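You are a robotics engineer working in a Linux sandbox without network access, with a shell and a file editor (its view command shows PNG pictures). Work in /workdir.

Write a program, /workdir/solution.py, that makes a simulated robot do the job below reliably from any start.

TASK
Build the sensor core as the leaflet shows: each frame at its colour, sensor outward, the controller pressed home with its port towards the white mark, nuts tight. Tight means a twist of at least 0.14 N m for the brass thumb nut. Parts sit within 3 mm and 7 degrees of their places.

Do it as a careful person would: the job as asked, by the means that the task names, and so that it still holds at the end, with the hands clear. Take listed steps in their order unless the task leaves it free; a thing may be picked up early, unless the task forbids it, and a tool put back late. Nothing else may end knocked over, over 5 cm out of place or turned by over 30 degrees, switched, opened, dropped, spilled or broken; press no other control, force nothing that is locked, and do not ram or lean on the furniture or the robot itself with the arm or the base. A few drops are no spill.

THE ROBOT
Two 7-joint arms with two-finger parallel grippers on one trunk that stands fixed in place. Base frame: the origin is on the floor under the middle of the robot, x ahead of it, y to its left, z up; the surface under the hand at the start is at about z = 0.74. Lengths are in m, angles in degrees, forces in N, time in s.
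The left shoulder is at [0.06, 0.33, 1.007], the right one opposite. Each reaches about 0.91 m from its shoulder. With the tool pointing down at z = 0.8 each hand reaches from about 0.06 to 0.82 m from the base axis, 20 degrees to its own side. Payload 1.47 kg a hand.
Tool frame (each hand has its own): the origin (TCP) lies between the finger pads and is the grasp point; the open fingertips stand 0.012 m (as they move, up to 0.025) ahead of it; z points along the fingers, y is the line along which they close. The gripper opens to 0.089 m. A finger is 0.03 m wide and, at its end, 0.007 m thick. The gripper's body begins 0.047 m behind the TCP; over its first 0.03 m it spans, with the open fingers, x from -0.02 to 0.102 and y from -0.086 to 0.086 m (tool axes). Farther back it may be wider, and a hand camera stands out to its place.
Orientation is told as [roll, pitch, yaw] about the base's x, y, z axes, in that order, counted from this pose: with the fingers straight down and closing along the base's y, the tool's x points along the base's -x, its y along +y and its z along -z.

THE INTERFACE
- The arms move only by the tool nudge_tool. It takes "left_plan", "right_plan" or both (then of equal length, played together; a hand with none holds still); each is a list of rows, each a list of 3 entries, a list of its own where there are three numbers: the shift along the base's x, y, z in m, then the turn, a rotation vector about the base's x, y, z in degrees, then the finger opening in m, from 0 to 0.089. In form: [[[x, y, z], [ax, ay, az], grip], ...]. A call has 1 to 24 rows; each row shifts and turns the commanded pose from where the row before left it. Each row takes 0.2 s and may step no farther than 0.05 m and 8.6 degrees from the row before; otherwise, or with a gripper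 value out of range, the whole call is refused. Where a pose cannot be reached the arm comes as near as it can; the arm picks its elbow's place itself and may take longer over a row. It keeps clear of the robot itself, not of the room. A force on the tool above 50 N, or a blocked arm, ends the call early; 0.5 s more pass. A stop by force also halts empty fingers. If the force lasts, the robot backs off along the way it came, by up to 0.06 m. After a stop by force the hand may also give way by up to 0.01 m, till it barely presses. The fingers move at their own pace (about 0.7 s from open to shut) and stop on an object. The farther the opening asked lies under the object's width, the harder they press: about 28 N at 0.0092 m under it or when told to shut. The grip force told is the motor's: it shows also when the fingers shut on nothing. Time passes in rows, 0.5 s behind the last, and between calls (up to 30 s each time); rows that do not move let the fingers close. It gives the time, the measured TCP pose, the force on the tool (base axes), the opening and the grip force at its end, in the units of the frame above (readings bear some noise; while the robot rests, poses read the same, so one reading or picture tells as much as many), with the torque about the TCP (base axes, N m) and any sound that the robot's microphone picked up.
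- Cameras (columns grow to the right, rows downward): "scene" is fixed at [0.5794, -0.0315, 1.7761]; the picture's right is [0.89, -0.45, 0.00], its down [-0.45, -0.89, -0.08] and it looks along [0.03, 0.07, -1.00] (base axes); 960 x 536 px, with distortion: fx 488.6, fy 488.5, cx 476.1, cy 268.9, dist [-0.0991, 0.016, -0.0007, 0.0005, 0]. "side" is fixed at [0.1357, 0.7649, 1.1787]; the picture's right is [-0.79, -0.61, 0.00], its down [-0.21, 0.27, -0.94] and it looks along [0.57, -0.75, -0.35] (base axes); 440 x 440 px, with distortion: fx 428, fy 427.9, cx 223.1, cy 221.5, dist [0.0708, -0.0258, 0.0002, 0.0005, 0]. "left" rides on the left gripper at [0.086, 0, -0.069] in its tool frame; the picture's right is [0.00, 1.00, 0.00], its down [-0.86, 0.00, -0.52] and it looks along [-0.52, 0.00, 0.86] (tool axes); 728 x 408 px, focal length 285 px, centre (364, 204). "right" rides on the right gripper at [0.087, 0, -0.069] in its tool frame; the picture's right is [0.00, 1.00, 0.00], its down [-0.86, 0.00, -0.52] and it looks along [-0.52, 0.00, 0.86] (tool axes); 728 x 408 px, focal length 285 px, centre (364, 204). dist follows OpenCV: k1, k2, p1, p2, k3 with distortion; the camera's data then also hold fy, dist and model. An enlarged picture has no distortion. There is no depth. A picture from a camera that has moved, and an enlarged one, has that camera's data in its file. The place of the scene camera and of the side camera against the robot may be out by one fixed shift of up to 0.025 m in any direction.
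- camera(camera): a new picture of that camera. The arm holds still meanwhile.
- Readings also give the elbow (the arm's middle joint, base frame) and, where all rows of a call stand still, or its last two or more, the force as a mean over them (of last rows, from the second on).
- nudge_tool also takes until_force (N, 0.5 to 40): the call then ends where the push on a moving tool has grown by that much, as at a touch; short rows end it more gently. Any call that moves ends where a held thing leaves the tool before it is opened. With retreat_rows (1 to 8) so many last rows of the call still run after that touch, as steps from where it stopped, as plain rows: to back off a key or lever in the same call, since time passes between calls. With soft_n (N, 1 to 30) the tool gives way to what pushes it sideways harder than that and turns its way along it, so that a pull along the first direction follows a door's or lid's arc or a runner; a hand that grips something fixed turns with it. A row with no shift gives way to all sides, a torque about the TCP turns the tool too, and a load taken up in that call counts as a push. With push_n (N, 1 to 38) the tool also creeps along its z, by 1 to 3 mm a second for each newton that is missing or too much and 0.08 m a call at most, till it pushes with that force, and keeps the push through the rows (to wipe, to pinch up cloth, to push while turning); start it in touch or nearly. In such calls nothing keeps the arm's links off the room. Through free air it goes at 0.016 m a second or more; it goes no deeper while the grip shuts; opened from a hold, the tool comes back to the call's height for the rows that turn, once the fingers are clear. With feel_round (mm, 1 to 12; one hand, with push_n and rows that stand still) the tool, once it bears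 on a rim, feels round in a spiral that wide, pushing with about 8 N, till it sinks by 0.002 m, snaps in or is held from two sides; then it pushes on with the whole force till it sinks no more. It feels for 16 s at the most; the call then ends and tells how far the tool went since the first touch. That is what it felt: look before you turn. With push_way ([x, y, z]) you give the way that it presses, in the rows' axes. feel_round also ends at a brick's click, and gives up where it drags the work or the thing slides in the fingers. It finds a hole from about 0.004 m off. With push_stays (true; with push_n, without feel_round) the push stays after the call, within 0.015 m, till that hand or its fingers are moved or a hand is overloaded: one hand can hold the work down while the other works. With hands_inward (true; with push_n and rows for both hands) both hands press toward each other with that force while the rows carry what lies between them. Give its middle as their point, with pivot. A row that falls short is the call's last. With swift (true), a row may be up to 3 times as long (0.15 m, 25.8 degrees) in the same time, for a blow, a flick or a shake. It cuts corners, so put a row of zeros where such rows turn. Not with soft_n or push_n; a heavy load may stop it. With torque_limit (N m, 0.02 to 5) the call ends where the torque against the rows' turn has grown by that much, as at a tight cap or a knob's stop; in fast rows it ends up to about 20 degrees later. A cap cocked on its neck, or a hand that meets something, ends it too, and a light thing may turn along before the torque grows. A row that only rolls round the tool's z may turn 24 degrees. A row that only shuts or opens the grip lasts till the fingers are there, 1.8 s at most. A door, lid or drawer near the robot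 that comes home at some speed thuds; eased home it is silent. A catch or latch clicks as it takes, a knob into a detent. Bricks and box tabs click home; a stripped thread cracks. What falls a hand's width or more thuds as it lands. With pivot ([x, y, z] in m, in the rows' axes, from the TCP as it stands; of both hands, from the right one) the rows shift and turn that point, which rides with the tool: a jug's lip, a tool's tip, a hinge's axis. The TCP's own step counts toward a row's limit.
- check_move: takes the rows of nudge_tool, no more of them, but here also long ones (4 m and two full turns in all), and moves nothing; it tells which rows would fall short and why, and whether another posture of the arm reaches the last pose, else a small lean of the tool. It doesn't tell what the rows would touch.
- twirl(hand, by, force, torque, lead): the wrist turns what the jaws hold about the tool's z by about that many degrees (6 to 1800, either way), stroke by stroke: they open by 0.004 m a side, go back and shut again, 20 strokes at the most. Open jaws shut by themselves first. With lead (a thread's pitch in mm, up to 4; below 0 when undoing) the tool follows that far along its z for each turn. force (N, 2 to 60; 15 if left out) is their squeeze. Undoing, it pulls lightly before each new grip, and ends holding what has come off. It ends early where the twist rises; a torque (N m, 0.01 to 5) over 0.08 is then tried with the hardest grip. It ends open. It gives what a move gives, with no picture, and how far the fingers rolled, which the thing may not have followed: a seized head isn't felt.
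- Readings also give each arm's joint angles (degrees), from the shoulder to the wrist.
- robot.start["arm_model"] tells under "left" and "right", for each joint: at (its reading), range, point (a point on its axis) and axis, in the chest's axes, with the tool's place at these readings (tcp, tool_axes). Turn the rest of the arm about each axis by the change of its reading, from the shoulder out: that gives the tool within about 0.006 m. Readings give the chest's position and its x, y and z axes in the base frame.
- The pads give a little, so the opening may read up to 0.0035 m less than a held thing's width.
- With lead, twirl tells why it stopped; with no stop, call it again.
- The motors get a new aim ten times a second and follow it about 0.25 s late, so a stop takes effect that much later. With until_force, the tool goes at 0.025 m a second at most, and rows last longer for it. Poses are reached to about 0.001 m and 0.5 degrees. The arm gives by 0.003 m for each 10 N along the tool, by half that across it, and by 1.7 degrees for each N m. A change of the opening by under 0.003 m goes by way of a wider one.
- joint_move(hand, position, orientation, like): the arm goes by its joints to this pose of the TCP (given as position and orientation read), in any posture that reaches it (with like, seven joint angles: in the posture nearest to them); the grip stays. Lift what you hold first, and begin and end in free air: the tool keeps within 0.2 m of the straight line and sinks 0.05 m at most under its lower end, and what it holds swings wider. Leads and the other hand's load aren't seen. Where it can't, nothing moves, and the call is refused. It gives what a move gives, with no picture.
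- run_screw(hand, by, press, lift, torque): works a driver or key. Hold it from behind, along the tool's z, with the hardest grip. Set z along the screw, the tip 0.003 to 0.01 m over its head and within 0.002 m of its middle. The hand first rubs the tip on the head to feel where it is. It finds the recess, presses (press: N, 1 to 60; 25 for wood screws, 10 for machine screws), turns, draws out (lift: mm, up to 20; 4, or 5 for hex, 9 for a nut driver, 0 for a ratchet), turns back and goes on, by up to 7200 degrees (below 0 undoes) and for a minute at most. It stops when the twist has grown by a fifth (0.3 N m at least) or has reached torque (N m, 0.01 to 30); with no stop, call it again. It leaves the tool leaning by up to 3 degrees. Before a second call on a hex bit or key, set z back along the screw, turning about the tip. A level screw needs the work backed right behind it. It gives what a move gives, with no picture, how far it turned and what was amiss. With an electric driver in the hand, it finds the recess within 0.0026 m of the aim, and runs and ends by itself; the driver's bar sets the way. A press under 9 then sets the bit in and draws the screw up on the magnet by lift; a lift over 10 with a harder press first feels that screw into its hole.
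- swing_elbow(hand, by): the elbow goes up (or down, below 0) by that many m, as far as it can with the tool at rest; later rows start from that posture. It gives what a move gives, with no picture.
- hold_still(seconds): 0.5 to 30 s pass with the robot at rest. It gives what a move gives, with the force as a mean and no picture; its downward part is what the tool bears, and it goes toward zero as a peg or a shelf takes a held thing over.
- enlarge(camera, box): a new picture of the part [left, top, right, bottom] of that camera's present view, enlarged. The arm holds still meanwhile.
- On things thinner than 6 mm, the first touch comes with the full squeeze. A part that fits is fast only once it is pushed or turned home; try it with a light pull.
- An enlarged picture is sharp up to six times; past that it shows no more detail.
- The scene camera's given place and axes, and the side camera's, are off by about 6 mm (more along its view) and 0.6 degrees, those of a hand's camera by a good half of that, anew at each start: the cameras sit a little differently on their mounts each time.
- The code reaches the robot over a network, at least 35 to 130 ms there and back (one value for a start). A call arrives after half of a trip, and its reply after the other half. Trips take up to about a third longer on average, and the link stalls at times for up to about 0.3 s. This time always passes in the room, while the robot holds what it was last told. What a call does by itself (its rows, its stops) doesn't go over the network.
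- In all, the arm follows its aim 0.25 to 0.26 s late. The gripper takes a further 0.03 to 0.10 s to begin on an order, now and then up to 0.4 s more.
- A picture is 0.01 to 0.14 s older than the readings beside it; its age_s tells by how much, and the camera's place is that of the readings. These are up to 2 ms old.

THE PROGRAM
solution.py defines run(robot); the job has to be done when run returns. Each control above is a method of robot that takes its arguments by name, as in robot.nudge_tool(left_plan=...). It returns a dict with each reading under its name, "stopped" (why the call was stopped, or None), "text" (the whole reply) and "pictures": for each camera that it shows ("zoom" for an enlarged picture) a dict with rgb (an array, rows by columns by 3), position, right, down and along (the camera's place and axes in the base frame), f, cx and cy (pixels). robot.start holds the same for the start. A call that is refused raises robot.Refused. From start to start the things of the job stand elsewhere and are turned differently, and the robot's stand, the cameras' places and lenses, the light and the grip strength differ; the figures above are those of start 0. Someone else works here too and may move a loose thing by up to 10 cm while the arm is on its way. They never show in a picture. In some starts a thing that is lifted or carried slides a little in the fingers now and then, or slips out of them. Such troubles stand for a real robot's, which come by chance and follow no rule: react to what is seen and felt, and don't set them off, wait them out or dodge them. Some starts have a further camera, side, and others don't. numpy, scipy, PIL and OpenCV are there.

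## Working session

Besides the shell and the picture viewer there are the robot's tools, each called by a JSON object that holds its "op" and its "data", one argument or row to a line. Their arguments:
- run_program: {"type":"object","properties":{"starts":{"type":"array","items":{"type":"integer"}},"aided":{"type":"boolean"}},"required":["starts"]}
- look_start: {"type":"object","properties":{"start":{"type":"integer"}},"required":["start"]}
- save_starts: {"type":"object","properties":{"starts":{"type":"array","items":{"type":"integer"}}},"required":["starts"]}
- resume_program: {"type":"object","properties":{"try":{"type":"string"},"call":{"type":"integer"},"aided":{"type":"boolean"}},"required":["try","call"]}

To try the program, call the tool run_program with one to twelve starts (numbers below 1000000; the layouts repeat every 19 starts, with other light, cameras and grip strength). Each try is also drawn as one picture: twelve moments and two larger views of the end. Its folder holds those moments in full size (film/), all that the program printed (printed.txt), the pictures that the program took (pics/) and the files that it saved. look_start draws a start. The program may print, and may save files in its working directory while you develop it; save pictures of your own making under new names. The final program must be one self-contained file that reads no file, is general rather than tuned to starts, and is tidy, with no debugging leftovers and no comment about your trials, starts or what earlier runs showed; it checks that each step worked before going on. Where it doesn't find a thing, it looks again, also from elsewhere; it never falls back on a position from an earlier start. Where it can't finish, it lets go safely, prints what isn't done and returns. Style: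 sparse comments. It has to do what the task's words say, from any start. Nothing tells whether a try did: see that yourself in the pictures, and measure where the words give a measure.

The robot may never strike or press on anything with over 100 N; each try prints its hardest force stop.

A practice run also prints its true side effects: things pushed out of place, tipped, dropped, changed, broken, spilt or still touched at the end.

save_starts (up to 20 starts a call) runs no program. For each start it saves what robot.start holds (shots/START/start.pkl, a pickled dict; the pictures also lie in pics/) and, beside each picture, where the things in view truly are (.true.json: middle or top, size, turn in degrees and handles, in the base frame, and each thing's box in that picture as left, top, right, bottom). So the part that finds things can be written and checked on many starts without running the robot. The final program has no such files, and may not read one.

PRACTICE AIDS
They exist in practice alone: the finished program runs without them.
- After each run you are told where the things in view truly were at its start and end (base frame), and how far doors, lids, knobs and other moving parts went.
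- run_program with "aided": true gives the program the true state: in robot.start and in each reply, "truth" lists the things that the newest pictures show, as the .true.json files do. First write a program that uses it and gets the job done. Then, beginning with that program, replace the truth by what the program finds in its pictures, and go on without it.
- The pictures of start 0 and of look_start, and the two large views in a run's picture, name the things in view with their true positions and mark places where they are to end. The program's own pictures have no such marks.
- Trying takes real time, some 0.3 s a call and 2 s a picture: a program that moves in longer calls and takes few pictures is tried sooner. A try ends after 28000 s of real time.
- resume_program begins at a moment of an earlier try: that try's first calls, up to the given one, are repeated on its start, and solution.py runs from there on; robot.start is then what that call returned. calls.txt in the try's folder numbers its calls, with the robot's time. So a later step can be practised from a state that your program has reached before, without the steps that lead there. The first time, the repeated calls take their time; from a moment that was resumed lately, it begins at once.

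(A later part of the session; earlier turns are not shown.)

```bash
cd /workdir && sed -n 138,210p src/b_models.py; cat src/d_arm.py
```

```text
            s.paint(copy, 3, closed=False)
    for x, y in quarters([ROD, ROD]):
        s.paint(circle(x, y, 3.55), 3)
    for block in quarters(rect(42.7, 51.5, -37, 37)) + quarters(rect(37, 56.9, 37, 56.9)):
        s.solid(block, 0, 3)
    s.prism(circle(0, 0, 21.8), 3, 5.8)
    s.prism(circle(0, 0, 11), 5.8, 29.1, "-o")
    s.mark("dark", quarters([17, 0]) + quarters([12, 12]), 5.8)
    s.mark("dark", quarters([5, 5]), 29.1)
    s.mark("not dark", quarters([33, 0]) + quarters([24, 24]), 3)
    return s


def nut_shape():
    s = Shape(1.5)
    s.prism(circle(0, 0, 11), 3.3, 12.2)
    s.prism(circle(0, 0, 7), 0, 2.7, "a-")
    s.paint(circle(0, 0, 3.65), 12.8)
    s.paint(circle(0, 0, 3.65), 0, -EZ)
    s.mark("brass", quarters([8, 0]) + quarters([5, 5]), 12.8)
    s.mark("brass", quarters([9, 0]) + quarters([6.5, 6.5]), 2.4)
    s.mark("not brass", quarters([18, 0]) + quarters([13, 13]), 7)
    return s


def collar_shape():
    """The ring that shows only on a nut that lies upside down."""
    s = Shape(1)
    s.paint(circle(0, 0, 7), 0, -EZ)
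    s.solids = nut_shape().solids
    return s


def stand_shape():
    s = Shape(4)
    s.prism(rect(-52, 52, -96, 96), 0, 8, "oa")
    for y in (-72, -24, 24, 72):
        s.prism(circle(-24, y, 2.4), 8, 14, "--")
        s.mark("dark", [(24, y)], 30)
        s.mark("dark", [(24, y)], 80)
    s.mark("beige", [(x, y) for x in (-45, -2, 45) for y in (-89, -48, 0, 48, 89)], 8)
    s.mark("not beige", [*rect(-64, 64, -60, 60), *rect(-30, 30, -108, 108)], 4)
    return s


def rack_shape():
    s = Shape(4)
    s.prism(rect(-50, 50, -88, 88), 0, 22, "aa")
    s.mark("beige", [(x, y) for x in (-43, 43) for y in (-82, -44, 0, 44, 82)], 22)
    s.mark("not beige", [*rect(-66, 66, -60, 60), *rect(-30, 30, -105, 105)], 10)
    for y in SLOTS:
        s.paint(rect(-42.3, 42.3, y - 1.3, y + 1.3), 22)
        s.mark("vivid", [(-15, y - 1), (15, y - 1)], 83)
    return s


@lru_cache
def hand_shape(gap):
    """The gripper in its tool frame, open by a whole number of millimetres."""
    s, inner, tip = Shape(), gap / 2, fingertip(gap * MM) / MM
    for i in (-1, 1):
        for half, thick, back, front in ((15, 6.5, 10, 0), (15, 12.5, 41, 10), (9, 21, 65, 36)):
            s.solid(rect(-half, half, *sorted((i * inner, i * (inner + thick)))), tip - back, tip - front)
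    s.solid(rect(-8, 8, -54 - 0.4 * gap, 54 + 0.4 * gap), -77, -37)
    s.solid(rect(-21, 21, -46, 46), -77, -47)
    s.solid(rect(-40, 40, -50, 50, 20), -200, -77)
    s.solid(rect(20, 106, -16, 16), -115, -66)
    return s


def fingertip(gap):
    """How far the fingertips stand ahead of the TCP."""
    return np.interp(gap / MM, (30, 45, 60, 75, 89), (25, 23.5, 21, 17, 12)) * MM

# ---------------------------------------------------------------- the arms

LENS = np.array([0.0866, 0, -0.0693])
LENS_AXES = np.array([[0, -0.8563, -0.5165], [1, 0, 0], [0, -0.5165, 0.8563]])
OPEN = 0.089


def tool(p, yaw, lean=(0, 0, 0)):
    return pose(rot(lean) @ rz(yaw) @ DOWN, p)


def split(T):
    """A tool pose's lean from straight down, as a rotation vector, and its yaw."""
    lean = unit(np.cross(-EZ, T[:3, 2])) * between(-EZ, T[:3, 2])
    return lean, heading(rot(-lean) @ T[:3, 1]) - 90


def footprint(T):
    """Where the tool and its camera stand over the table."""
    return apply(T, [-0.1 * EZ, LENS])[:, :2]


def way_out(T):
    """The steepest way up that runs between the fingers."""
    return unit(EZ - T[:3, 1] * T[2, 1])


def backed(T, distance):
    return shifted(T, way_out(T) * distance)


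def stance(point, azimuth, distance, slant=20.0, off_axis=20.0, aside=0.0):
    """The tool pose whose camera sees the point from that azimuth, at that slant from the vertical."""
    R = rz(azimuth + 180) @ rot(EY * (off_axis - slant)) @ DOWN
    return pose(R, point - R @ (LENS + distance * rot(-EY * off_axis) @ rot(EX * aside) @ EZ))


def zoom_box(pixels, size):
    """A box of the picture's proportions round the pixels."""
    low, high = np.clip(pixels.min(0), 0, size), np.clip(pixels.max(0), 0, size)
    half = size * np.clip(((high - low + 8) / size).max(), 1 / 6, 1) / 2
    middle = np.clip((low + high) / 2, half, size - half)
    return [int(round(v)) for v in (*(middle - half), *(middle + half))]


def camera_pose(picture):
    u, _, vt = np.linalg.svd(np.array([picture["right"], picture["down"], picture["along"]]).T)
    return pose(u @ vt, picture["position"])


HOMES = {1: tool((0.27, 0.46, 1.02), 70), -1: tool((0.31, -0.33, 1.02), -38)}


class Linkage:
    """An arm's joints, from their axes and the tool's pose at one set of angles."""

    def __init__(self, model, chest, T):
        self.zero, self.T = np.array(model["at"]), T
        self.points, self.axes = apply(chest, model["point"]), model["axis"] @ chest[:3, :3].T

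    def forward(self, angles):
        """The tool's pose, and a point and the direction of each joint's axis."""
        T, points, axes = np.eye(4), [], []
        for point, axis, angle in zip(self.points, self.axes, angles - self.zero):
            points.append(apply(T, point))
            axes.append(T[:3, :3] @ axis)
            T = T @ turned(np.eye(4), unit(axis) * angle, point)
        return T @ self.T, np.array(points), np.array(axes)

    def solve(self, goal, angles):
        """Angles near the given ones that reach the goal with the first joint kept; or None."""
        angles = np.array(angles, float)
        for _ in range(25):
            T, points, axes = self.forward(angles)
            error = np.r_[goal[:3, 3] - T[:3, 3], 0.2 * np.radians(rotvec(goal[:3, :3] @ T[:3, :3].T))]
            if norm(error) < 2e-4:
                return angles
            J = np.c_[np.cross(axes, T[:3, 3] - points), 0.2 * axes][1:]
            step = np.degrees(np.linalg.solve(J @ J.T + 2e-5 * np.eye(6), J @ error))
            angles[1:] += step * min(1, 20 / np.abs(step).max())
        return None


class Arm:
    def __init__(self, robot, readings, name):
        self.robot, self.readings, self.name = robot, readings, name
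        self.side = 1 if name == "left" else -1
        self.shoulder = np.array([0.06, 0.33 * self.side, 1.007])
        self.grip, self.aim, self.mount = min(self.gap, OPEN), self.T, np.eye(4)
        self.lens = robot.start["pictures"][name]
        self.load = self.held = self.pinch = None
        self.heard = ""
        chest = pose(np.array(readings["chest axes"]).T, readings["chest position"])
        self.linkage, self.wall = Linkage(readings["arm_model"][name], chest, self.T), -0.48
        self.home, self.avoid = HOMES[self.side], footprint(HOMES[-self.side])

    def read(self, what):
        return np.array(self.readings[f"{self.name}_{what}"], float)

    @property
    def T(self):
        R = Rotation.from_euler("xyz", self.read("orientation"), degrees=True).as_matrix()
        return pose(R @ DOWN, self.read("position"))

    @property
    def gap(self):
        return float(self.read("finger_gap"))

    @property
    def force(self):
        return self.read("ft_force")

    @property
    def parked(self):
        return norm(self.T[:3, 3] - self.home[:3, 3]) < 0.02

    @property
    def holds(self):
        return self.gap > max(0.0006, self.pinch.width * MM - 0.005)

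    def call(self, control, **arguments):
        reply = getattr(self.robot, control)(**arguments)
        self.readings.update(reply)
        self.heard += str(reply.get("heard", ""))
        return reply

    def wrist(self, T):
        """How far the wrist is wound, from 0 to 360; at both ends the camera faces the shoulder."""
        return (self.side * (split(T)[1] - heading(T[:3, 3] - self.shoulder)) + 10) % 360 - 10

    def stretch(self, T):
        d = T[:3, 3] - 0.247 * T[:3, 2] - self.shoulder
        axial = d @ T[:3, 2]
        return np.hypot(axial, norm(d - axial * T[:3, 2]) - 0.076)

    def posture(self, T):
        """Joint angles for a pose, with the elbow as upright as the wall lets it be."""
        azimuth = -self.side * heading(T[:3, 3] - 0.247 * T[:3, 2] - self.shoulder)
        angles = self.linkage.solve(T, [azimuth, 0, 0, 110, 0, 70, self.wrist(T) - 180])
        for _ in range(14):
            if angles is None or self.elbow_room(angles) > 0.025:
                break
            inward = self.linkage.solve(T, angles + np.eye(7)[0] * 4 * np.sign(angles[1]))
            if inward is None or abs(inward[6]) > 172 or self.elbow_room(inward) < self.elbow_room(angles) + 0.0005:
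                break
            angles = inward
        return angles

    def elbow_room(self, angles):
        return self.linkage.forward(angles)[1][3, 1] - 0.135 - self.wall

    def swing(self, T, angles):
        """Goes to a pose by the joints."""
        orientation = Rotation.from_matrix(T[:3, :3] @ DOWN).as_euler("xyz", degrees=True)
        try:
            reply = self.call("joint_move", hand=self.name, position=T[:3, 3].tolist(),
                              orientation=orientation.tolist(), like=angles.tolist())
        except self.robot.Refused as why:
            note("refused", why)  #dbg
            return self.move(T)
        if np.abs(self.read("joint angles") - angles).max() > 8: note("posture", angles, self.read("joint angles"))  #dbg
        self.aim = self.T if reply["stopped"] else T
        return reply["stopped"]

    def line(self, start, goal, step):
        """Poses from start to goal, turning the way round that the wrist can go."""
        (lean0, yaw0), (lean1, yaw1) = split(start), split(goal)
        swing = wrap(heading(goal[:3, 3] - self.shoulder) - heading(start[:3, 3] - self.shoulder))
        turn = self.side * (self.wrist(goal) - self.wrist(start)) + swing
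        shift = goal[:3, 3] - start[:3, 3]
        count = int(max(norm(shift) / step, (norm(lean1 - lean0) + abs(turn)) / 7.5)) + 1
        return [tool(start[:3, 3] + shift * s, yaw0 + turn * s, lean0 + (lean1 - lean0) * s)
                for s in np.arange(1, count + 1) / count]

    def rows(self, start, poses):
        return [[(b[:3, 3] - a[:3, 3]).tolist(), rotvec(b[:3, :3] @ a[:3, :3].T).tolist(), self.grip]
                for a, b in zip([start, *poses], poses)]

    def play(self, rows, **options):
        for k in range(0, len(rows), 24):
            reply = self.call("nudge_tool", **{f"{self.name}_plan": rows[k:k + 24]}, **options)
            if reply["stopped"]:
                note("stop", self.name, reply["stopped"], self.force)  #dbg
                self.aim = self.T
                break
            for shift, turn, _ in rows[k:k + 24]:
                self.aim = pose(rot(turn) @ self.aim[:3, :3], self.aim[:3, 3] + shift)
        return reply["stopped"]

    def move(self, *goals, step=0.04, **options):
        poses = [self.aim]
        for goal in goals:
            poses += self.line(poses[-1], goal, step)
        return self.play(self.rows(poses[0], poses[1:]), **options)

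    def miss(self, goal, point):
        """The shift of a point in the tool frame, and the turn, that are left to reach the goal."""
        return apply(goal, point) - apply(self.T, point), rotvec(goal[:3, :3] @ self.T[:3, :3].T)

    def steer(self, shift, turn, point, count=1, **options):
        """Shifts that point and turns about it; turns finer than the arm can make are left out."""
        turn = np.clip(np.where(np.abs(turn) > 0.3, 0.8 * turn, 0), -5, 5)
        lever = self.T[:3, :3] @ point
        shift = shift + lever - rot(turn) @ lever
        count = max(count, int(norm(shift) / 0.02) + 1)
        return self.play([[(shift / count).tolist(), (turn / count).tolist(), self.grip]] * count, **options)

    def settle(self, goal, point=np.zeros(3), within=0.7 * MM):
        for _ in range(6):
            shift, turn = self.miss(goal, point)
            if np.abs(shift).max() < within and np.abs(turn).max() < 0.45:
                return
            self.steer(0.8 * shift, turn, point)

    def fingers(self, opening):
        self.grip = float(np.clip(opening, 0, OPEN))
        self.play(self.rows(self.aim, [self.aim]))

    @property
    def hand(self):
        return hand_shape(round(self.gap / MM)), self.T

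    def reaches(self, T):
        return (self.stretch(T) < 0.638 and abs(self.wrist(T) - 180) < (165 if self.side > 0 else 152)
                and norm((T[:3, 3] - 0.247 * T[:3, 2] - self.shoulder)[:2]) > 0.2
                and apply(T, hand_shape(89).corners)[:, 1].min() - 0.02 > self.wall
                and (np.linalg.norm(footprint(T)[:, None] - self.avoid, axis=-1) > [[0.21, 0.18], [0.18, 0.15]]).all())

    def works(self, T, height):
        return self.reaches(T) and self.reaches(lifted(T, height))

    def view(self, points=None, *hiders):
        """A picture from the hand's camera, enlarged round the points if there are any."""
        self.call("hold_still", seconds=0.5)
        if points is None:
            picture = self.robot.camera(camera=self.name)["pictures"][self.name]
        else:
            whole = View(self.lens, self.T @ pose(LENS_AXES, LENS) @ self.mount)
            box = zoom_box(whole.project(points), whole.size)
            picture = self.robot.enlarge(camera=self.name, box=box)["pictures"]["zoom"]
        axes = camera_pose(picture)[:3, :3]
        camera = pose(axes, self.T[:3, 3] + axes @ LENS_AXES.T @ LENS)
        fingers = Shape()
        fingers.solids = self.hand[0].solids[:6]
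        return View(picture, camera @ self.mount, [(fingers, self.T), *hiders])
```

```bash
cd /workdir && cat src/e_kinds.py
```

```text
# ---------------------------------------------------------------- the kinds of things

@dataclass(frozen=True)
class Pinch:
    """A place to grip, in mm: the fingers close along `across` with their tips `depth` past the centre.

    With no depth, the place is so thin that the tips have to feel for what it lies on.
    """
    centre: tuple
    across: tuple
    width: float
    depth: float
    cost: float = 0
    slope: float = 0.15

    @property
    def opening(self):
        return (self.width + (14 if self.depth else 9)) * MM

    def held(self, y, z, share=1.0, aside=0.0):
        """The thing's pose in the tool frame, from the tool's y and z in the thing's frame."""
        x = np.cross(y, z)
        tips = (np.array(self.centre) + z * (self.depth * share or -0.8) + x * aside) * MM
        return inv(pose(np.c_[x, y, z], tips - z * fingertip(self.width * MM)))


@dataclass(eq=False)
class Kind:
    """A rest is a pose in which the thing can lie on the table.

    It is the same after `period` degrees about its z, and after the half turn `swap` if it has one.
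    """
    name: str
    shape: Shape
    period: float
    rests: list
    pinches: tuple = ()
    swap: tuple = None

    def spun(self, T, turn):
        return turned(T, T[:3, :3] @ turn, apply(T, self.shape.middle * (0, 0, self.period != 360)))

    @property
    def stable(self):
        return [rest for rest in self.rests if np.abs(rest[2, :3]).max() > 0.99]

    def tipping(self, rest):
        """From how far off a rest the thing still drops back into it, with a good margin."""
        corners = apply(rest, self.shape.corners)
        return 0.55 * np.degrees(np.arctan2(np.ptp(corners[:, :2], axis=0).min(), np.ptp(corners[:, 2])))

    def tipped(self, T, rest):
        """By how many degrees a pose is off a rest."""
        if self.period == 1:
            return abs(between(T[2, :3], EZ) - between(rest[2, :3], EZ))
        return between(T[2, :3], rest[2, :3])

    def headings(self, rest, step):
        period = self.period if abs(rest[2, 2]) > 0.99 else 360
        return np.linspace(0, period, int(period / step) + 1, endpoint=False)


@dataclass(eq=False)
class Thing:
    kind: Kind
    T: np.ndarray
    score: float = 0.0
    measured: bool = False
    seated: bool = False
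    edges: float = 0.0

    @property
    def body(self):
        return self.kind.shape, self.T

    @property
    def middle(self):
        return apply(self.T, self.kind.shape.middle)

    @property
    def corners(self):
        return apply(self.T, self.kind.shape.corners)


def resting(shape, turn=(0, 0, 0), height=0.0):
    R = rot(turn)
    middle = R @ shape.middle
    return pose(R, (-middle[0], -middle[1], height * MM - (shape.corners @ R[2]).min()))


def kind(name, shape, period, rests, *pinches, swap=None):
    return Kind(name, shape, period, [resting(shape, *rest) for rest in rests], pinches, swap)


def all_round(height, width, depth, step):
    return [Pinch((0, 0, height), tuple(towards(a)), width, depth) for a in range(0, 180, step)]


X, Y, Z = (1, 0, 0), (0, 1, 0), (0, 0, 1)
UPRIGHT, RAISED, TOPPLED, FLIPPED = ((0, 0, 0), 0), ((0, 0, 0), 8), ((90, 0, 0), 0), ((180, 0, 0), 0)
FALLEN = [((tilt, 0, 0), height) for tilt in range(0, 76, 15) for height in (0, 22)]
BASE = kind("base", base_shape(), 360, [UPRIGHT], Pinch((-38.5, 0, 33), X, 6.8, 9), Pinch((38.5, 0, 33), X, 6.8, 9))
BATTERY = kind("battery", battery_shape(), 360, [UPRIGHT], Pinch((0, 0, 10.5), Y, 27.4, 5), Pinch((0, 0, 10.5), X, 62.4, 5, 20))
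MOTOR = kind("motor", motor_shape(), 180, [UPRIGHT], *all_round(13, 34.8, 6, 90))
DECK = kind("deck", deck_shape(), 360, [((0, 0, 0), 10), UPRIGHT],
            Pinch((0, 0, 7), Y, 29, 3.5), Pinch((0, 0, 0.8), Y, 44, 3, 8),
            Pinch((0, 12.75, 7), X, 40, 2.5, 15), Pinch((0, -12.75, 7), X, 40, 2.5, 15))
CONTROLLER = kind("controller", controller_shape(), 360, [UPRIGHT],
                  Pinch((0, 0, 8.8), Y, 29.1, 4), Pinch((0.2, 0, 9.5), X, 52.2, 4.5, 20))
POSTS = kind("post", post_shape(), 90, [RAISED, UPRIGHT, TOPPLED], *all_round(70, 17.8, 10, 90), swap=(180, 0, 0))
TOP_BAR = Pinch((0, 37.3, 0), Z, 2, 10, slope=0.72)
BARS = [Pinch((37.35, 0, 0), X, 8.3, 0), Pinch((-37.35, 0, 0), X, 8.3, 0), Pinch((0, -37.35, 0), Y, 8.3, 0)]
FRAMES = {colour: kind(f"{colour} frame", frame_shape(colour), 360, [((90, 0, 0), 4.3), *FALLEN, FLIPPED],
                       TOP_BAR, *BARS, swap=(0, 0, 180)) for colour in SIDES}
TOP = kind("top frame", top_shape(), 90, [UPRIGHT], *all_round(19, 22, 9, 45))
NUT = kind("nut", nut_shape(), 1, [UPRIGHT, RAISED, FLIPPED, ((180, 0, 0), 8), ((48, 0, 0), 0), ((132, 0, 0), 0), TOPPLED],
           *all_round(8, 22, 4, 15))
COLLAR = collar_shape()
STAND = kind("stand", stand_shape(), 360, [UPRIGHT])
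RACK = kind("rack", rack_shape(), 180, [UPRIGHT])

LEVEL, FREE, LOOSE = (5, 5, 0.01, 0.002, 0.002, 5), (4, 4, 4, 5, 5, 5), (8, 8, 8, 15, 15, 15)
WIDE = 5, 4, 2.5, 1.6, 1, 0.6


def judged(kind, T, views, hiders=(), play=LEVEL, reaches=(1.6, 1.0, 0.6)):
    """The thing as fitted from that pose, scored by its edges and its colours."""
    edges, T = fit(kind.shape, T, views, play, hiders=hiders, reaches=reaches)
    return Thing(kind, T, np.sqrt(edges * max(0.0, tint(kind.shape, T, views, hiders))), edges=edges)


def merit(thing):
    return thing.score * thing.edges


def levelled(thing):
    """The pose without the small tilt that a fit leaves on a thing that rests."""
    for rest in thing.kind.stable:
        up = thing.T[:3, :3] @ rest[2, :3]
        if between(up, EZ) < np.degrees(0.0009 / thing.kind.shape.radius):
            return turned(thing.T, np.degrees(np.cross(up, EZ)), thing.middle)
    return thing.T


def refined(kind, T, views, span, turns, hiders=(), play=LEVEL, step=0.0015):
    """The best fit near a pose, within a span and over the given turns about the vertical."""
    middle = apply(T, kind.shape.middle)
    poses = [turned(T, EZ * angle, middle) for angle in turns]
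    found = sweep(kind.shape, poses, views, grid(span, step), step, hiders, keep=min(3, len(poses)))
    return max((judged(kind, T, views, hiders, play) for _, T in found), key=lambda thing: thing.score)


def search(kind, view, centre, span, rests=None, keep=3, hiders=()):
    """Things of a kind in a picture, the likeliest first."""
    fine, found = np.degrees(0.0025 / kind.shape.radius), []
    seeds = [(score, T, rest) for rest in (kind.rests[:1] if rests is None else rests)
             for score, T in spots(kind.shape, rest, kind.headings(rest, max(6, 1.5 * fine)), view, centre, span, keep)]
    seeds.sort(key=lambda seed: -seed[0])
    for score, T, rest in seeds[:keep + 8]:
        if score > 0.55 * seeds[0][0]:
            turns = kind.headings(rest, fine)
            if kind.shape.radius > 0.085 or kind.swap and len(turns) > 100:
                turns = np.arange(-6, 7) * fine
            found.append(refined(kind, T, [view], 0.009, turns, hiders))
    return sorted(found, key=lambda thing: -thing.score)


def resolved(guess, views, hiders):
    """The thing as several pictures show it, from a guess out of the first; also how well that bears out."""
    kind, ray = guess.kind, unit(guess.middle - views[0].eye)
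    level = refined(kind, guess.T, views, 0.006, [0], hiders)
    free = judged(kind, level.T, views, hiders, FREE)
    if free.edges < 0.5:
        poses = [shifted(guess.T, ray * depth) for depth in np.arange(-0.05, 0.03, 0.004)]
        for _, T in sweep(kind.shape, poses, views, grid(0.004, 0.002), 0.002, hiders, 2):
            free = max(free, judged(kind, T, views, hiders, LOOSE, WIDE), key=merit)
    return merit(level) + merit(free), free


def oriented(thing, views, hiders):
    """The thing the way round that the pictures show, where it looks much the same another way round."""
    kind = thing.kind
    if kind is NUT and abs(thing.T[2, 2]) > 0.5:
        over = turned(thing.T, thing.T[:3, 0] * 180, apply(thing.T, EZ * 7.75 * MM))
        flipped, upright = sorted((thing, judged(kind, over, views, hiders, FREE)), key=lambda nut: nut.T[2, 2])
        return flipped if agreement(COLLAR, flipped.T, views, hiders) > 0.3 else upright
    if kind.period < 360:
        return thing
    if kind not in FRAMES.values():
        return max(thing, refined(kind, kind.spun(thing.T, EZ * 180), views, 0.003, [0], hiders, FREE), key=merit)
    turns = (0, 90) if abs(thing.T[2, 2]) > 0.3 else (0,)
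    poses = [faced(kind, kind.spun(thing.T, EZ * turn), views, hiders, 0) for turn in turns]
    return max((judged(kind, T, views, hiders, FREE) for T in poses), key=lambda option: option.edges)


def faced(kind, T, views, hiders, doubt):
    """A frame's pose with the sensor on the side where the pictures show it, if they leave no doubt."""
    views = [view for view in views if abs(unit(view.eye - T[:3, 3]) @ T[:3, 2]) > 0.22]
    other = kind.spun(T, EY * 180)
    return other if tint(kind.shape, other, views, hiders) > tint(kind.shape, T, views, hiders) + doubt else T


@dataclass(frozen=True, eq=False)
class Step:
    """A part's seat in the core, how far above it the fit begins (mm), and the tool's greatest lean there."""
    kind: Kind
    seat: np.ndarray
    entry: float
    lean: float

    def seats(self):
        return [self.seat @ at(yaw=a) for a in range(0, 360, max(15, int(self.kind.period)))]


RODS = quarters([ROD, ROD])
FOOT = np.array([(x, y, 0.006) for x, y in product(np.linspace(-0.07, 0.07, 15), repeat=2)])
STEPS = [
    Step(BATTERY, at(0, -19, FLOOR), 4.1, 20),
    Step(MOTOR, at(0, 19.5, FLOOR - 0.3), 4.4, 20),
    Step(DECK, at(0, 0, SUPPORT), 5.7, 16),
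    Step(CONTROLLER, at(0, 0, SUPPORT + 3.9), 6.2, 8),
    *(Step(POSTS, at(x, y, FLOOR), ROD_TIP - FLOOR, 25) for x, y in RODS),
    *(Step(FRAMES[colour], at(yaw=SIDES[colour] + 90) @ at(0, -ROD, FLOOR + 42.2) @ pose(rot(EX * 90)), 71.8, 50)
      for colour in ("blue", "green", "red", "yellow")),
    Step(TOP, at(0, 0, FLOOR + POST), ROD_TIP - FLOOR - POST, 20),
    *(Step(NUT, at(x, y, FLOOR + POST + 3), ROD_TIP - FLOOR - POST - 3, 1) for x, y in RODS),
]
```

```bash
cd /workdir && cat src/f_bench.py
```

```text
# ---------------------------------------------------------------- finding things

AREA = (0.58, 0.02), (0.33, 0.55)
WANTED = {BASE: 1, RACK: 1, STAND: 1, TOP: 1, DECK: 1, BATTERY: 1, MOTOR: 1, CONTROLLER: 1, NUT: 4}


def ball(middle, radius):
    return middle + np.vstack([np.eye(3), -np.eye(3)]) * radius


def around(points, margin):
    return np.vstack([points + shift for shift in ball(0, margin)])


class Bench:
    """What lies where, and how the arms get about among it."""

    def __init__(self, robot):
        readings = dict(robot.start)
        self.robot, self.arms = robot, [Arm(robot, readings, name) for name in ("left", "right")]
        self.things, self.phantoms, self.core, self.scene_shift = [], [], None, np.zeros(3)

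    def other(self, arm):
        return self.arms[arm is self.arms[0]]

    def nearest(self, point):
        return min(self.arms, key=lambda arm: norm(arm.shoulder - point))

    def loose(self, kind):
        return [thing for thing in self.things if thing.kind is kind and not thing.seated]

    def near(self, point, reach, *but):
        return [thing.body for thing in self.things
                if thing not in but and norm(thing.middle - point) < reach + thing.kind.shape.radius]

    def clearance(self, points, *but):
        """How near the points come to any thing, up to 30 mm."""
        least = 0.03
        for thing in self.things:
            close = points[np.linalg.norm(points - thing.middle, axis=1) < thing.kind.shape.radius + least]
            if thing not in but and len(close):
                least = min(least, thing.kind.shape.gap(apply(inv(thing.T), close)))
        return least

    def ceiling(self, *but):
        """The height at which one passes over everything that is not in a hand."""
        but = (*but, *(arm.load for arm in self.arms))
        return max([TABLE + ROD_TIP * MM, *(t.corners[:, 2].max() for t in self.things if t not in but)]) + 0.022

    def above_all(self, arm, T):
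        """The pose raised till the hand and its load pass over everything."""
        points = apply(T, arm.hand[0].corners)
        if arm.load:
            points = np.vstack([points, apply(T @ arm.held, arm.load.kind.shape.corners)])
        return lifted(T, max(0, self.ceiling() - points[:, 2].min()))

    def rise(self, arm):
        top = self.above_all(arm, arm.aim)
        if top[2, 3] - arm.aim[2, 3] > 0.003:
            arm.move(top, step=0.02 if arm.load else 0.035)
            self.check_hold(arm)

    def cross(self, arm, goal, splits=3):
        """Goes by the joints, in halves where the hand would sag or the elbow would near the wall."""
        now, angles = arm.read("joint angles"), arm.posture(goal)
        if angles is None:
            return arm.move(goal)
        path = np.linspace(now, angles, 11)
        sags = [self.above_all(arm, T)[2, 3] - T[2, 3] for T in (arm.linkage.forward(a)[0] for a in path)]
        rooms = [arm.elbow_room(a) for a in path]
        if splits and (max(sags) > sags[0] + 0.007 or min(rooms) < min(rooms[0], rooms[-1], 0.003) - 0.001):
            line = [arm.aim, *arm.line(arm.aim, goal, 0.005)]
            half = self.above_all(arm, line[len(line) // 2])
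            return self.cross(arm, half, splits - 1) or self.cross(arm, goal, splits - 1)
        return arm.swing(goal, angles)

    def travel(self, arm, goal):
        """Up, across and carefully down."""
        self.rise(arm)
        over = self.above_all(arm, goal)
        stopped = self.cross(arm, over)
        if not stopped and over[2, 3] - goal[2, 3] > 0.003:
            stopped = arm.move(goal, step=0.01, until_force=8)
        shift, turn = arm.miss(goal, np.zeros(3))
        if stopped or norm(shift) > 0.012 or norm(turn) > 3:
            note("short", shift * 1e3, turn, arm.read("joint angles"), arm.wrist(goal), arm.stretch(goal), stopped)  #dbg
            arm.aim = arm.T
            self.check_hold(arm)
            raise Trouble(f"the {arm.name} hand did not get there")

    def check_hold(self, arm):
        """Keeps track of the held thing; one that has gone is looked for under the last stretch of its way."""
        thing = arm.load
        if thing and arm.holds:
            thing.T = arm.T @ arm.held
        elif thing:
            thing.T = shifted(thing.T, (arm.T @ arm.held - thing.T)[:3, 3] / 2)
            thing.measured, thing.score, arm.load = False, 1.0, None
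            if not self.on_core(thing):
                thing.T = lifted(thing.T, TABLE - thing.corners[:, 2].min())
            raise Trouble(f"the {thing.kind.name} slipped out of the fingers")

    def on_core(self, thing):
        return self.core is not None and np.abs(apply(inv(self.core.T), thing.middle)[:2]).max() < 0.06

    def park(self, arm):
        if not arm.parked:
            self.travel(arm, arm.home)

    def stances(self, arm, point, wrists, distance, slant, **style):
        """The poses, with these windings of the wrist, from which the arm can look at the point."""
        for more, wrist in product((0, 12, 24), wrists):
            T = stance(point, heading(arm.shoulder - point) + arm.side * wrist, distance, slant + more, **style)
            if arm.reaches(T) and arm.reaches(self.above_all(arm, T)):
                yield self.above_all(arm, T)

    def look(self, arm, point, wrists, distance, slant, zoom=None, **style):
        T = next(self.stances(arm, point, wrists, distance, slant, **style), None)
        if T is None:
            T = next(self.stances(arm, point, range(35, 320, 15), distance + 0.08, slant + 6), None)
        if T is None:
            raise Trouble(f"the {arm.name} hand cannot look there")
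        self.park(self.other(arm))
        self.travel(arm, T)
        return arm.view(zoom)

    def overview(self):
        for arm in self.arms:
            self.park(arm)
        picture = self.robot.start["pictures"]["scene"]
        whole = View(picture, shifted(camera_pose(picture), self.scene_shift))
        tiles = []
        for (x0, x1), (y0, y1) in product(((0.24, 0.62), (0.53, 0.91)), ((-0.56, -0.12), (-0.2, 0.24), (0.16, 0.6))):
            box = zoom_box(whole.project(np.c_[rect(x0, x1, y0, y1), [TABLE] * 4]), whole.size)
            tiles.append(self.robot.enlarge(camera="scene", box=box)["pictures"]["zoom"])
        keep("overview", tiles=tiles)  #dbg
        return stitched(tiles, whole.camera)

    def lookouts(self):
        """Views of the whole table: from above, and then from either hand."""
        yield self.overview(), *AREA
        for wrists, x, y in product(((50, 70), (300, 280)), (0.44, 0.68), (-0.12, -0.34, 0.12, 0.36)):
            point = np.array([x, y, TABLE])
            yield self.look(self.nearest(point), point, wrists, 0.36, 22, ball(point, 0.17)), point[:2], 0.17

    def is_new(self, thing, *but):
        """Whether a sighting is neither a thing that is known already nor a part of one."""
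        for other in self.things + self.phantoms:
            if other in but:
                continue
            if other.kind is thing.kind and norm(other.middle - thing.middle) < 0.016:
                return False
            shape = other.kind.shape
            inside = np.abs(apply(inv(other.T), thing.middle) - shape.middle) < shape.corners.max(0) - shape.middle
            if other in self.things and not other.measured and other.kind is not STAND and inside[:2].all():
                return False
        return True

    def notice(self, kind, view, centre, span, rests=None):
        missing = WANTED.get(kind, 4 if kind is POSTS else 1) - sum(thing.kind is kind for thing in self.things)
        for thing in search(kind, view, centre, span, rests, keep=2 * missing + 2) if missing else ():
            if missing and thing.score > 0.4 and self.is_new(thing) and not self.on_core(thing):
                note("noticed", thing)  #dbg
                self.things.append(thing)
                missing -= 1

    def review(self, view, point, *but):
        """Corrects the places of the things near a point that were only seen from afar."""
        for thing in self.things:
            if not thing.measured and thing not in but and norm(thing.middle - point) < 0.13 + thing.kind.shape.radius:
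                better = refined(thing.kind, thing.T, [view], 0.015, (-2, 0, 2), self.near(thing.middle, 0.06, thing))
                if better.score > 0.5:
                    thing.T, thing.measured = better.T, True

    def aspects(self, arm, thing):
        """Windings of the wrist for two looks at a thing, and their slant; a frame is never seen edge-on."""
        if thing.kind not in FRAMES.values() or abs(thing.T[2, 2]) > 0.7:
            return (55, 40, 75), (140, 120, 300, 312), 24
        first = 30 + (arm.side * (heading(thing.T[:3, 2]) + 45 - heading(arm.shoulder - thing.middle)) - 30) % 90
        return (first, first + 12, first - 12), (first + 90, first + 75, (first + 270) % 360, first + 180), 44

    def guesses(self, thing, view):
        """Where a picture shows that the thing may be: where it was, under that, or somewhere near."""
        kind, point = thing.kind, thing.middle
        hiders = self.near(point, 0.2, thing)
        turns = [a + b for a in (0, 180)[:1 + (kind.period == 360)] for b in (-4, 0, 4)]
        falls = np.arange(0, thing.corners[:, 2].min() - TABLE, 0.02) if self.on_core(thing) else []
        known = [refined(kind, lifted(thing.T, -fall), [view], 0.02, turns, hiders) for fall in (0, *falls[1:])]
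        found = search(kind, view, point, 0.02, kind.rests, 1, hiders) if kind is NUT else []
        if max(guess.score for guess in known + found) < (0.55 if thing.score < 1 else 0.75):
            found += search(kind, view, point, 0.13, kind.rests, 3, hiders)
        guesses = known + [guess for guess in found if not self.on_core(guess)]
        return sorted((g for g in guesses if g.score > 0.25 and self.is_new(g, thing)), key=lambda g: -g.score)

    def locate(self, thing):
        """Measures a thing from two sides, also if it has moved or fallen; tells whether it is there."""
        arm = self.nearest(thing.middle)
        wrists, _, slant = self.aspects(arm, thing)
        wide = self.look(arm, thing.middle, wrists, 0.3, slant, ball(thing.middle, thing.kind.shape.radius + 0.11))
        self.review(wide, thing.middle, thing)
        guesses = self.guesses(thing, wide)
        snap("wide", [wide], guesses[:1], [thing])  #dbg
        if not guesses:
            return False
        middle, (_, wrists, slant) = guesses[0].middle, self.aspects(arm, guesses[0])
        close = self.look(arm, middle, wrists, 0.26, slant, around(guesses[0].corners, 0.02))
        views, hiders = [wide, close], self.near(middle, 0.1, thing)
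        _, best = max((resolved(guess, views, hiders) for guess in guesses[:8] if norm(guess.middle - middle) < 0.03),
                      key=FIRST)
        best = oriented(best, views, hiders)
        note("located", best, "from", guesses[:3], "was", thing)  #dbg
        snap("close", views, [best])  #dbg
        if best.score < (0.3 if best.edges > 0.65 else 0.45):
            return False
        thing.T, thing.score, thing.measured = levelled(best), best.score, True
        return True

    def find(self, kind):
        """A loose thing of that kind, measured from close by; one that is on the core comes first."""
        lookouts = self.lookouts()
        while True:
            for thing in sorted(self.loose(kind), key=lambda t: (not self.on_core(t), -t.score)):
                if self.locate(thing):
                    return thing
                self.things.remove(thing)
                self.phantoms.append(thing)
            lookout = next(lookouts, None)
            if lookout is None:
                doubts, self.phantoms = self.phantoms, []
                raise (Trouble if doubts else Lost)(f"the {kind.name} is nowhere to be seen")
            self.notice(kind, *lookout, kind.rests)

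    def move_core(self, T):
        back = inv(self.core.T)
        for thing in self.things:
            if thing.seated and thing is not self.core:
                thing.T = T @ back @ thing.T
        self.core.T = pose(rz(heading(T[:3, 0])), (*T[:2, 3], TABLE))

    def assembly(self):
        """The core as it stands, as one kind of thing; the frames have too much play to go by."""
        shape, back = Shape(), inv(self.core.T)
        shape.marks = BASE.shape.marks
        for thing in self.things:
            if thing.seated:
                edges = len(shape.rows)
                shape.include(thing.kind.shape, back @ thing.T)
                if thing.kind not in (BASE, POSTS, TOP):
                    del shape.rows[edges:]
        return Kind("base", shape, 360, [np.eye(4)])

    def find_core(self, arm):
        """Looks for the core where it stood, and all over the table if it is gone."""
        kind, middle = self.assembly(), self.core.middle - EZ * 0.025
        wide = self.look(arm, middle, (55, 40), 0.36, 22, ball(middle, 0.2))
        guesses = [refined(kind, self.core.T, [wide], 0.035, (-3, 0, 3), step=0.002)]
        lookouts = chain([(wide, middle[:2], 0.14)], self.lookouts())
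        while max(guess.score for guess in guesses) < 0.5:
            lookout = next(lookouts, None)
            if lookout is None:
                raise Lost("the base is nowhere to be seen")
            guesses += search(kind, *lookout)
        self.move_core(max(guesses, key=lambda guess: guess.score).T)
        self.core.measured = True
        note("core found", self.core, [g.score for g in guesses])  #dbg

    def calibrate(self, arm):
        """Finds how the hand's camera really sits, and where the base really is."""
        self.find_core(arm)
        middle, views = self.core.middle - EZ * 0.025, []
        for wrist, distance, slant, off_axis, aside in ((45, 0.27, 14, 24, 22), (95, 0.36, 38, 22, -18),
                                                        (160, 0.27, 12, 12, 0), (230, 0.3, 20, 26, 20),
                                                        (280, 0.28, 30, 12, -22), (310, 0.38, 36, 24, 0)):
            wrists = [wrist + (a if wrist > 180 else -a) for a in (0, 20, 40, 60, 80)] + [50, 305]
            views.append(self.look(arm, middle, wrists, distance, slant, around(self.core.corners, 0.008),
                                   off_axis=off_axis, aside=aside))
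        change, T = calibrate(BASE.shape, self.core.T, views)
        scores = [agreement(BASE.shape, T, [view]) for view in views]
        note("calibrated", arm.name, change, T, np.round(scores, 2))  #dbg
        snap("calib", views, [Thing(BASE, T)])  #dbg
        if min(scores) < 0.45:
            raise Trouble(f"the {arm.name} camera does not agree with itself")
        arm.mount = arm.mount @ change
        self.move_core(T)

    def survey(self):
        """Finds the base and all that is in plain sight."""
        for view, centre, span in self.lookouts():
            for kind in WANTED:
                self.notice(kind, view, centre, span)
            if all(self.loose(kind) for kind in (BASE, STAND, RACK)):
                break
        else:
            raise Lost("the base, the posts or the frames are nowhere to be seen")
        (self.core,), (stand,), (rack,) = (self.loose(kind) for kind in (BASE, STAND, RACK))
        self.core.seated = self.core.measured = True
        self.things += [Thing(POSTS, stand.T @ at(24, y, 8), 0.6) for y in (72, 24, -24, -72)]
        slots = [rack.T @ at(0, y, 45.8) @ pose(rot(EX * 90)) for y in SLOTS]
        self.things += [Thing(kind, T, 0.6) for kind, T in zip(FRAMES.values(), slots)]
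        snap("survey", [view], self.things)  #dbg

    def align_scene(self, seen):
        """Corrects what the fixed camera showed by the base's true place, and learns how far the table goes."""
        shift = (self.core.T - seen)[:3, 3] * (1, 1, 0)
        if norm(shift) < 0.035:
            self.scene_shift = shift
            for thing in self.things:
                if thing is not self.core:
                    thing.T = shifted(thing.T, shift)
        right = self.arms[1]
        right.wall = min(right.wall, *(thing.middle[1] - 0.15 for thing in self.things if thing.score >= 0.6))

    def sort_frames(self):
        """Tells which frame stands in which slot of the rack."""
        frames = [thing for thing in self.things if thing.kind in FRAMES.values()]
        (rack,) = self.loose(RACK)
        middle = np.mean([frame.middle for frame in frames], 0)
        views = [self.look(self.nearest(middle), middle, wrists, 0.34, 36, ball(middle, 0.12))
                 for wrists in ((45, 60), (110, 90, 300))]
        found = refined(RACK, rack.T, views, 0.02, (-2, 0, 2), [frame.body for frame in frames])
        if found.score < 0.4:
            found = max([found, *search(RACK, views[0], middle[:2], 0.13)], key=lambda thing: thing.score)
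        note("rack", found)  #dbg
        back = inv(rack.T)
        for thing in (rack, *frames):
            thing.T, thing.measured = found.T @ back @ thing.T, True
        tints = []
        for frame in frames:
            hiders = self.near(middle, 0.1, frame)
            poses = [frame.T, turned(frame.T, EZ * 180, frame.middle)]
            (_, T), = sweep(frame.kind.shape, poses, views, grid(0.006, 0.001), 0.001, hiders, 1)
            frame.T = fit(frame.kind.shape, T, views, FREE, hiders=hiders)[1]
            tints.append({kind: tint(kind.shape, frame.T, views, hiders) for kind in FRAMES.values()})
        order = max(permutations(FRAMES.values()), key=lambda kinds: sum(t[k] for t, k in zip(tints, kinds)))
        for frame, kind in zip(frames, order):
            frame.kind = kind
        note("frames", frames, [np.round(list(t.values()), 2) for t in tints])  #dbg
        snap("frames", views, [*frames, rack])  #dbg
```

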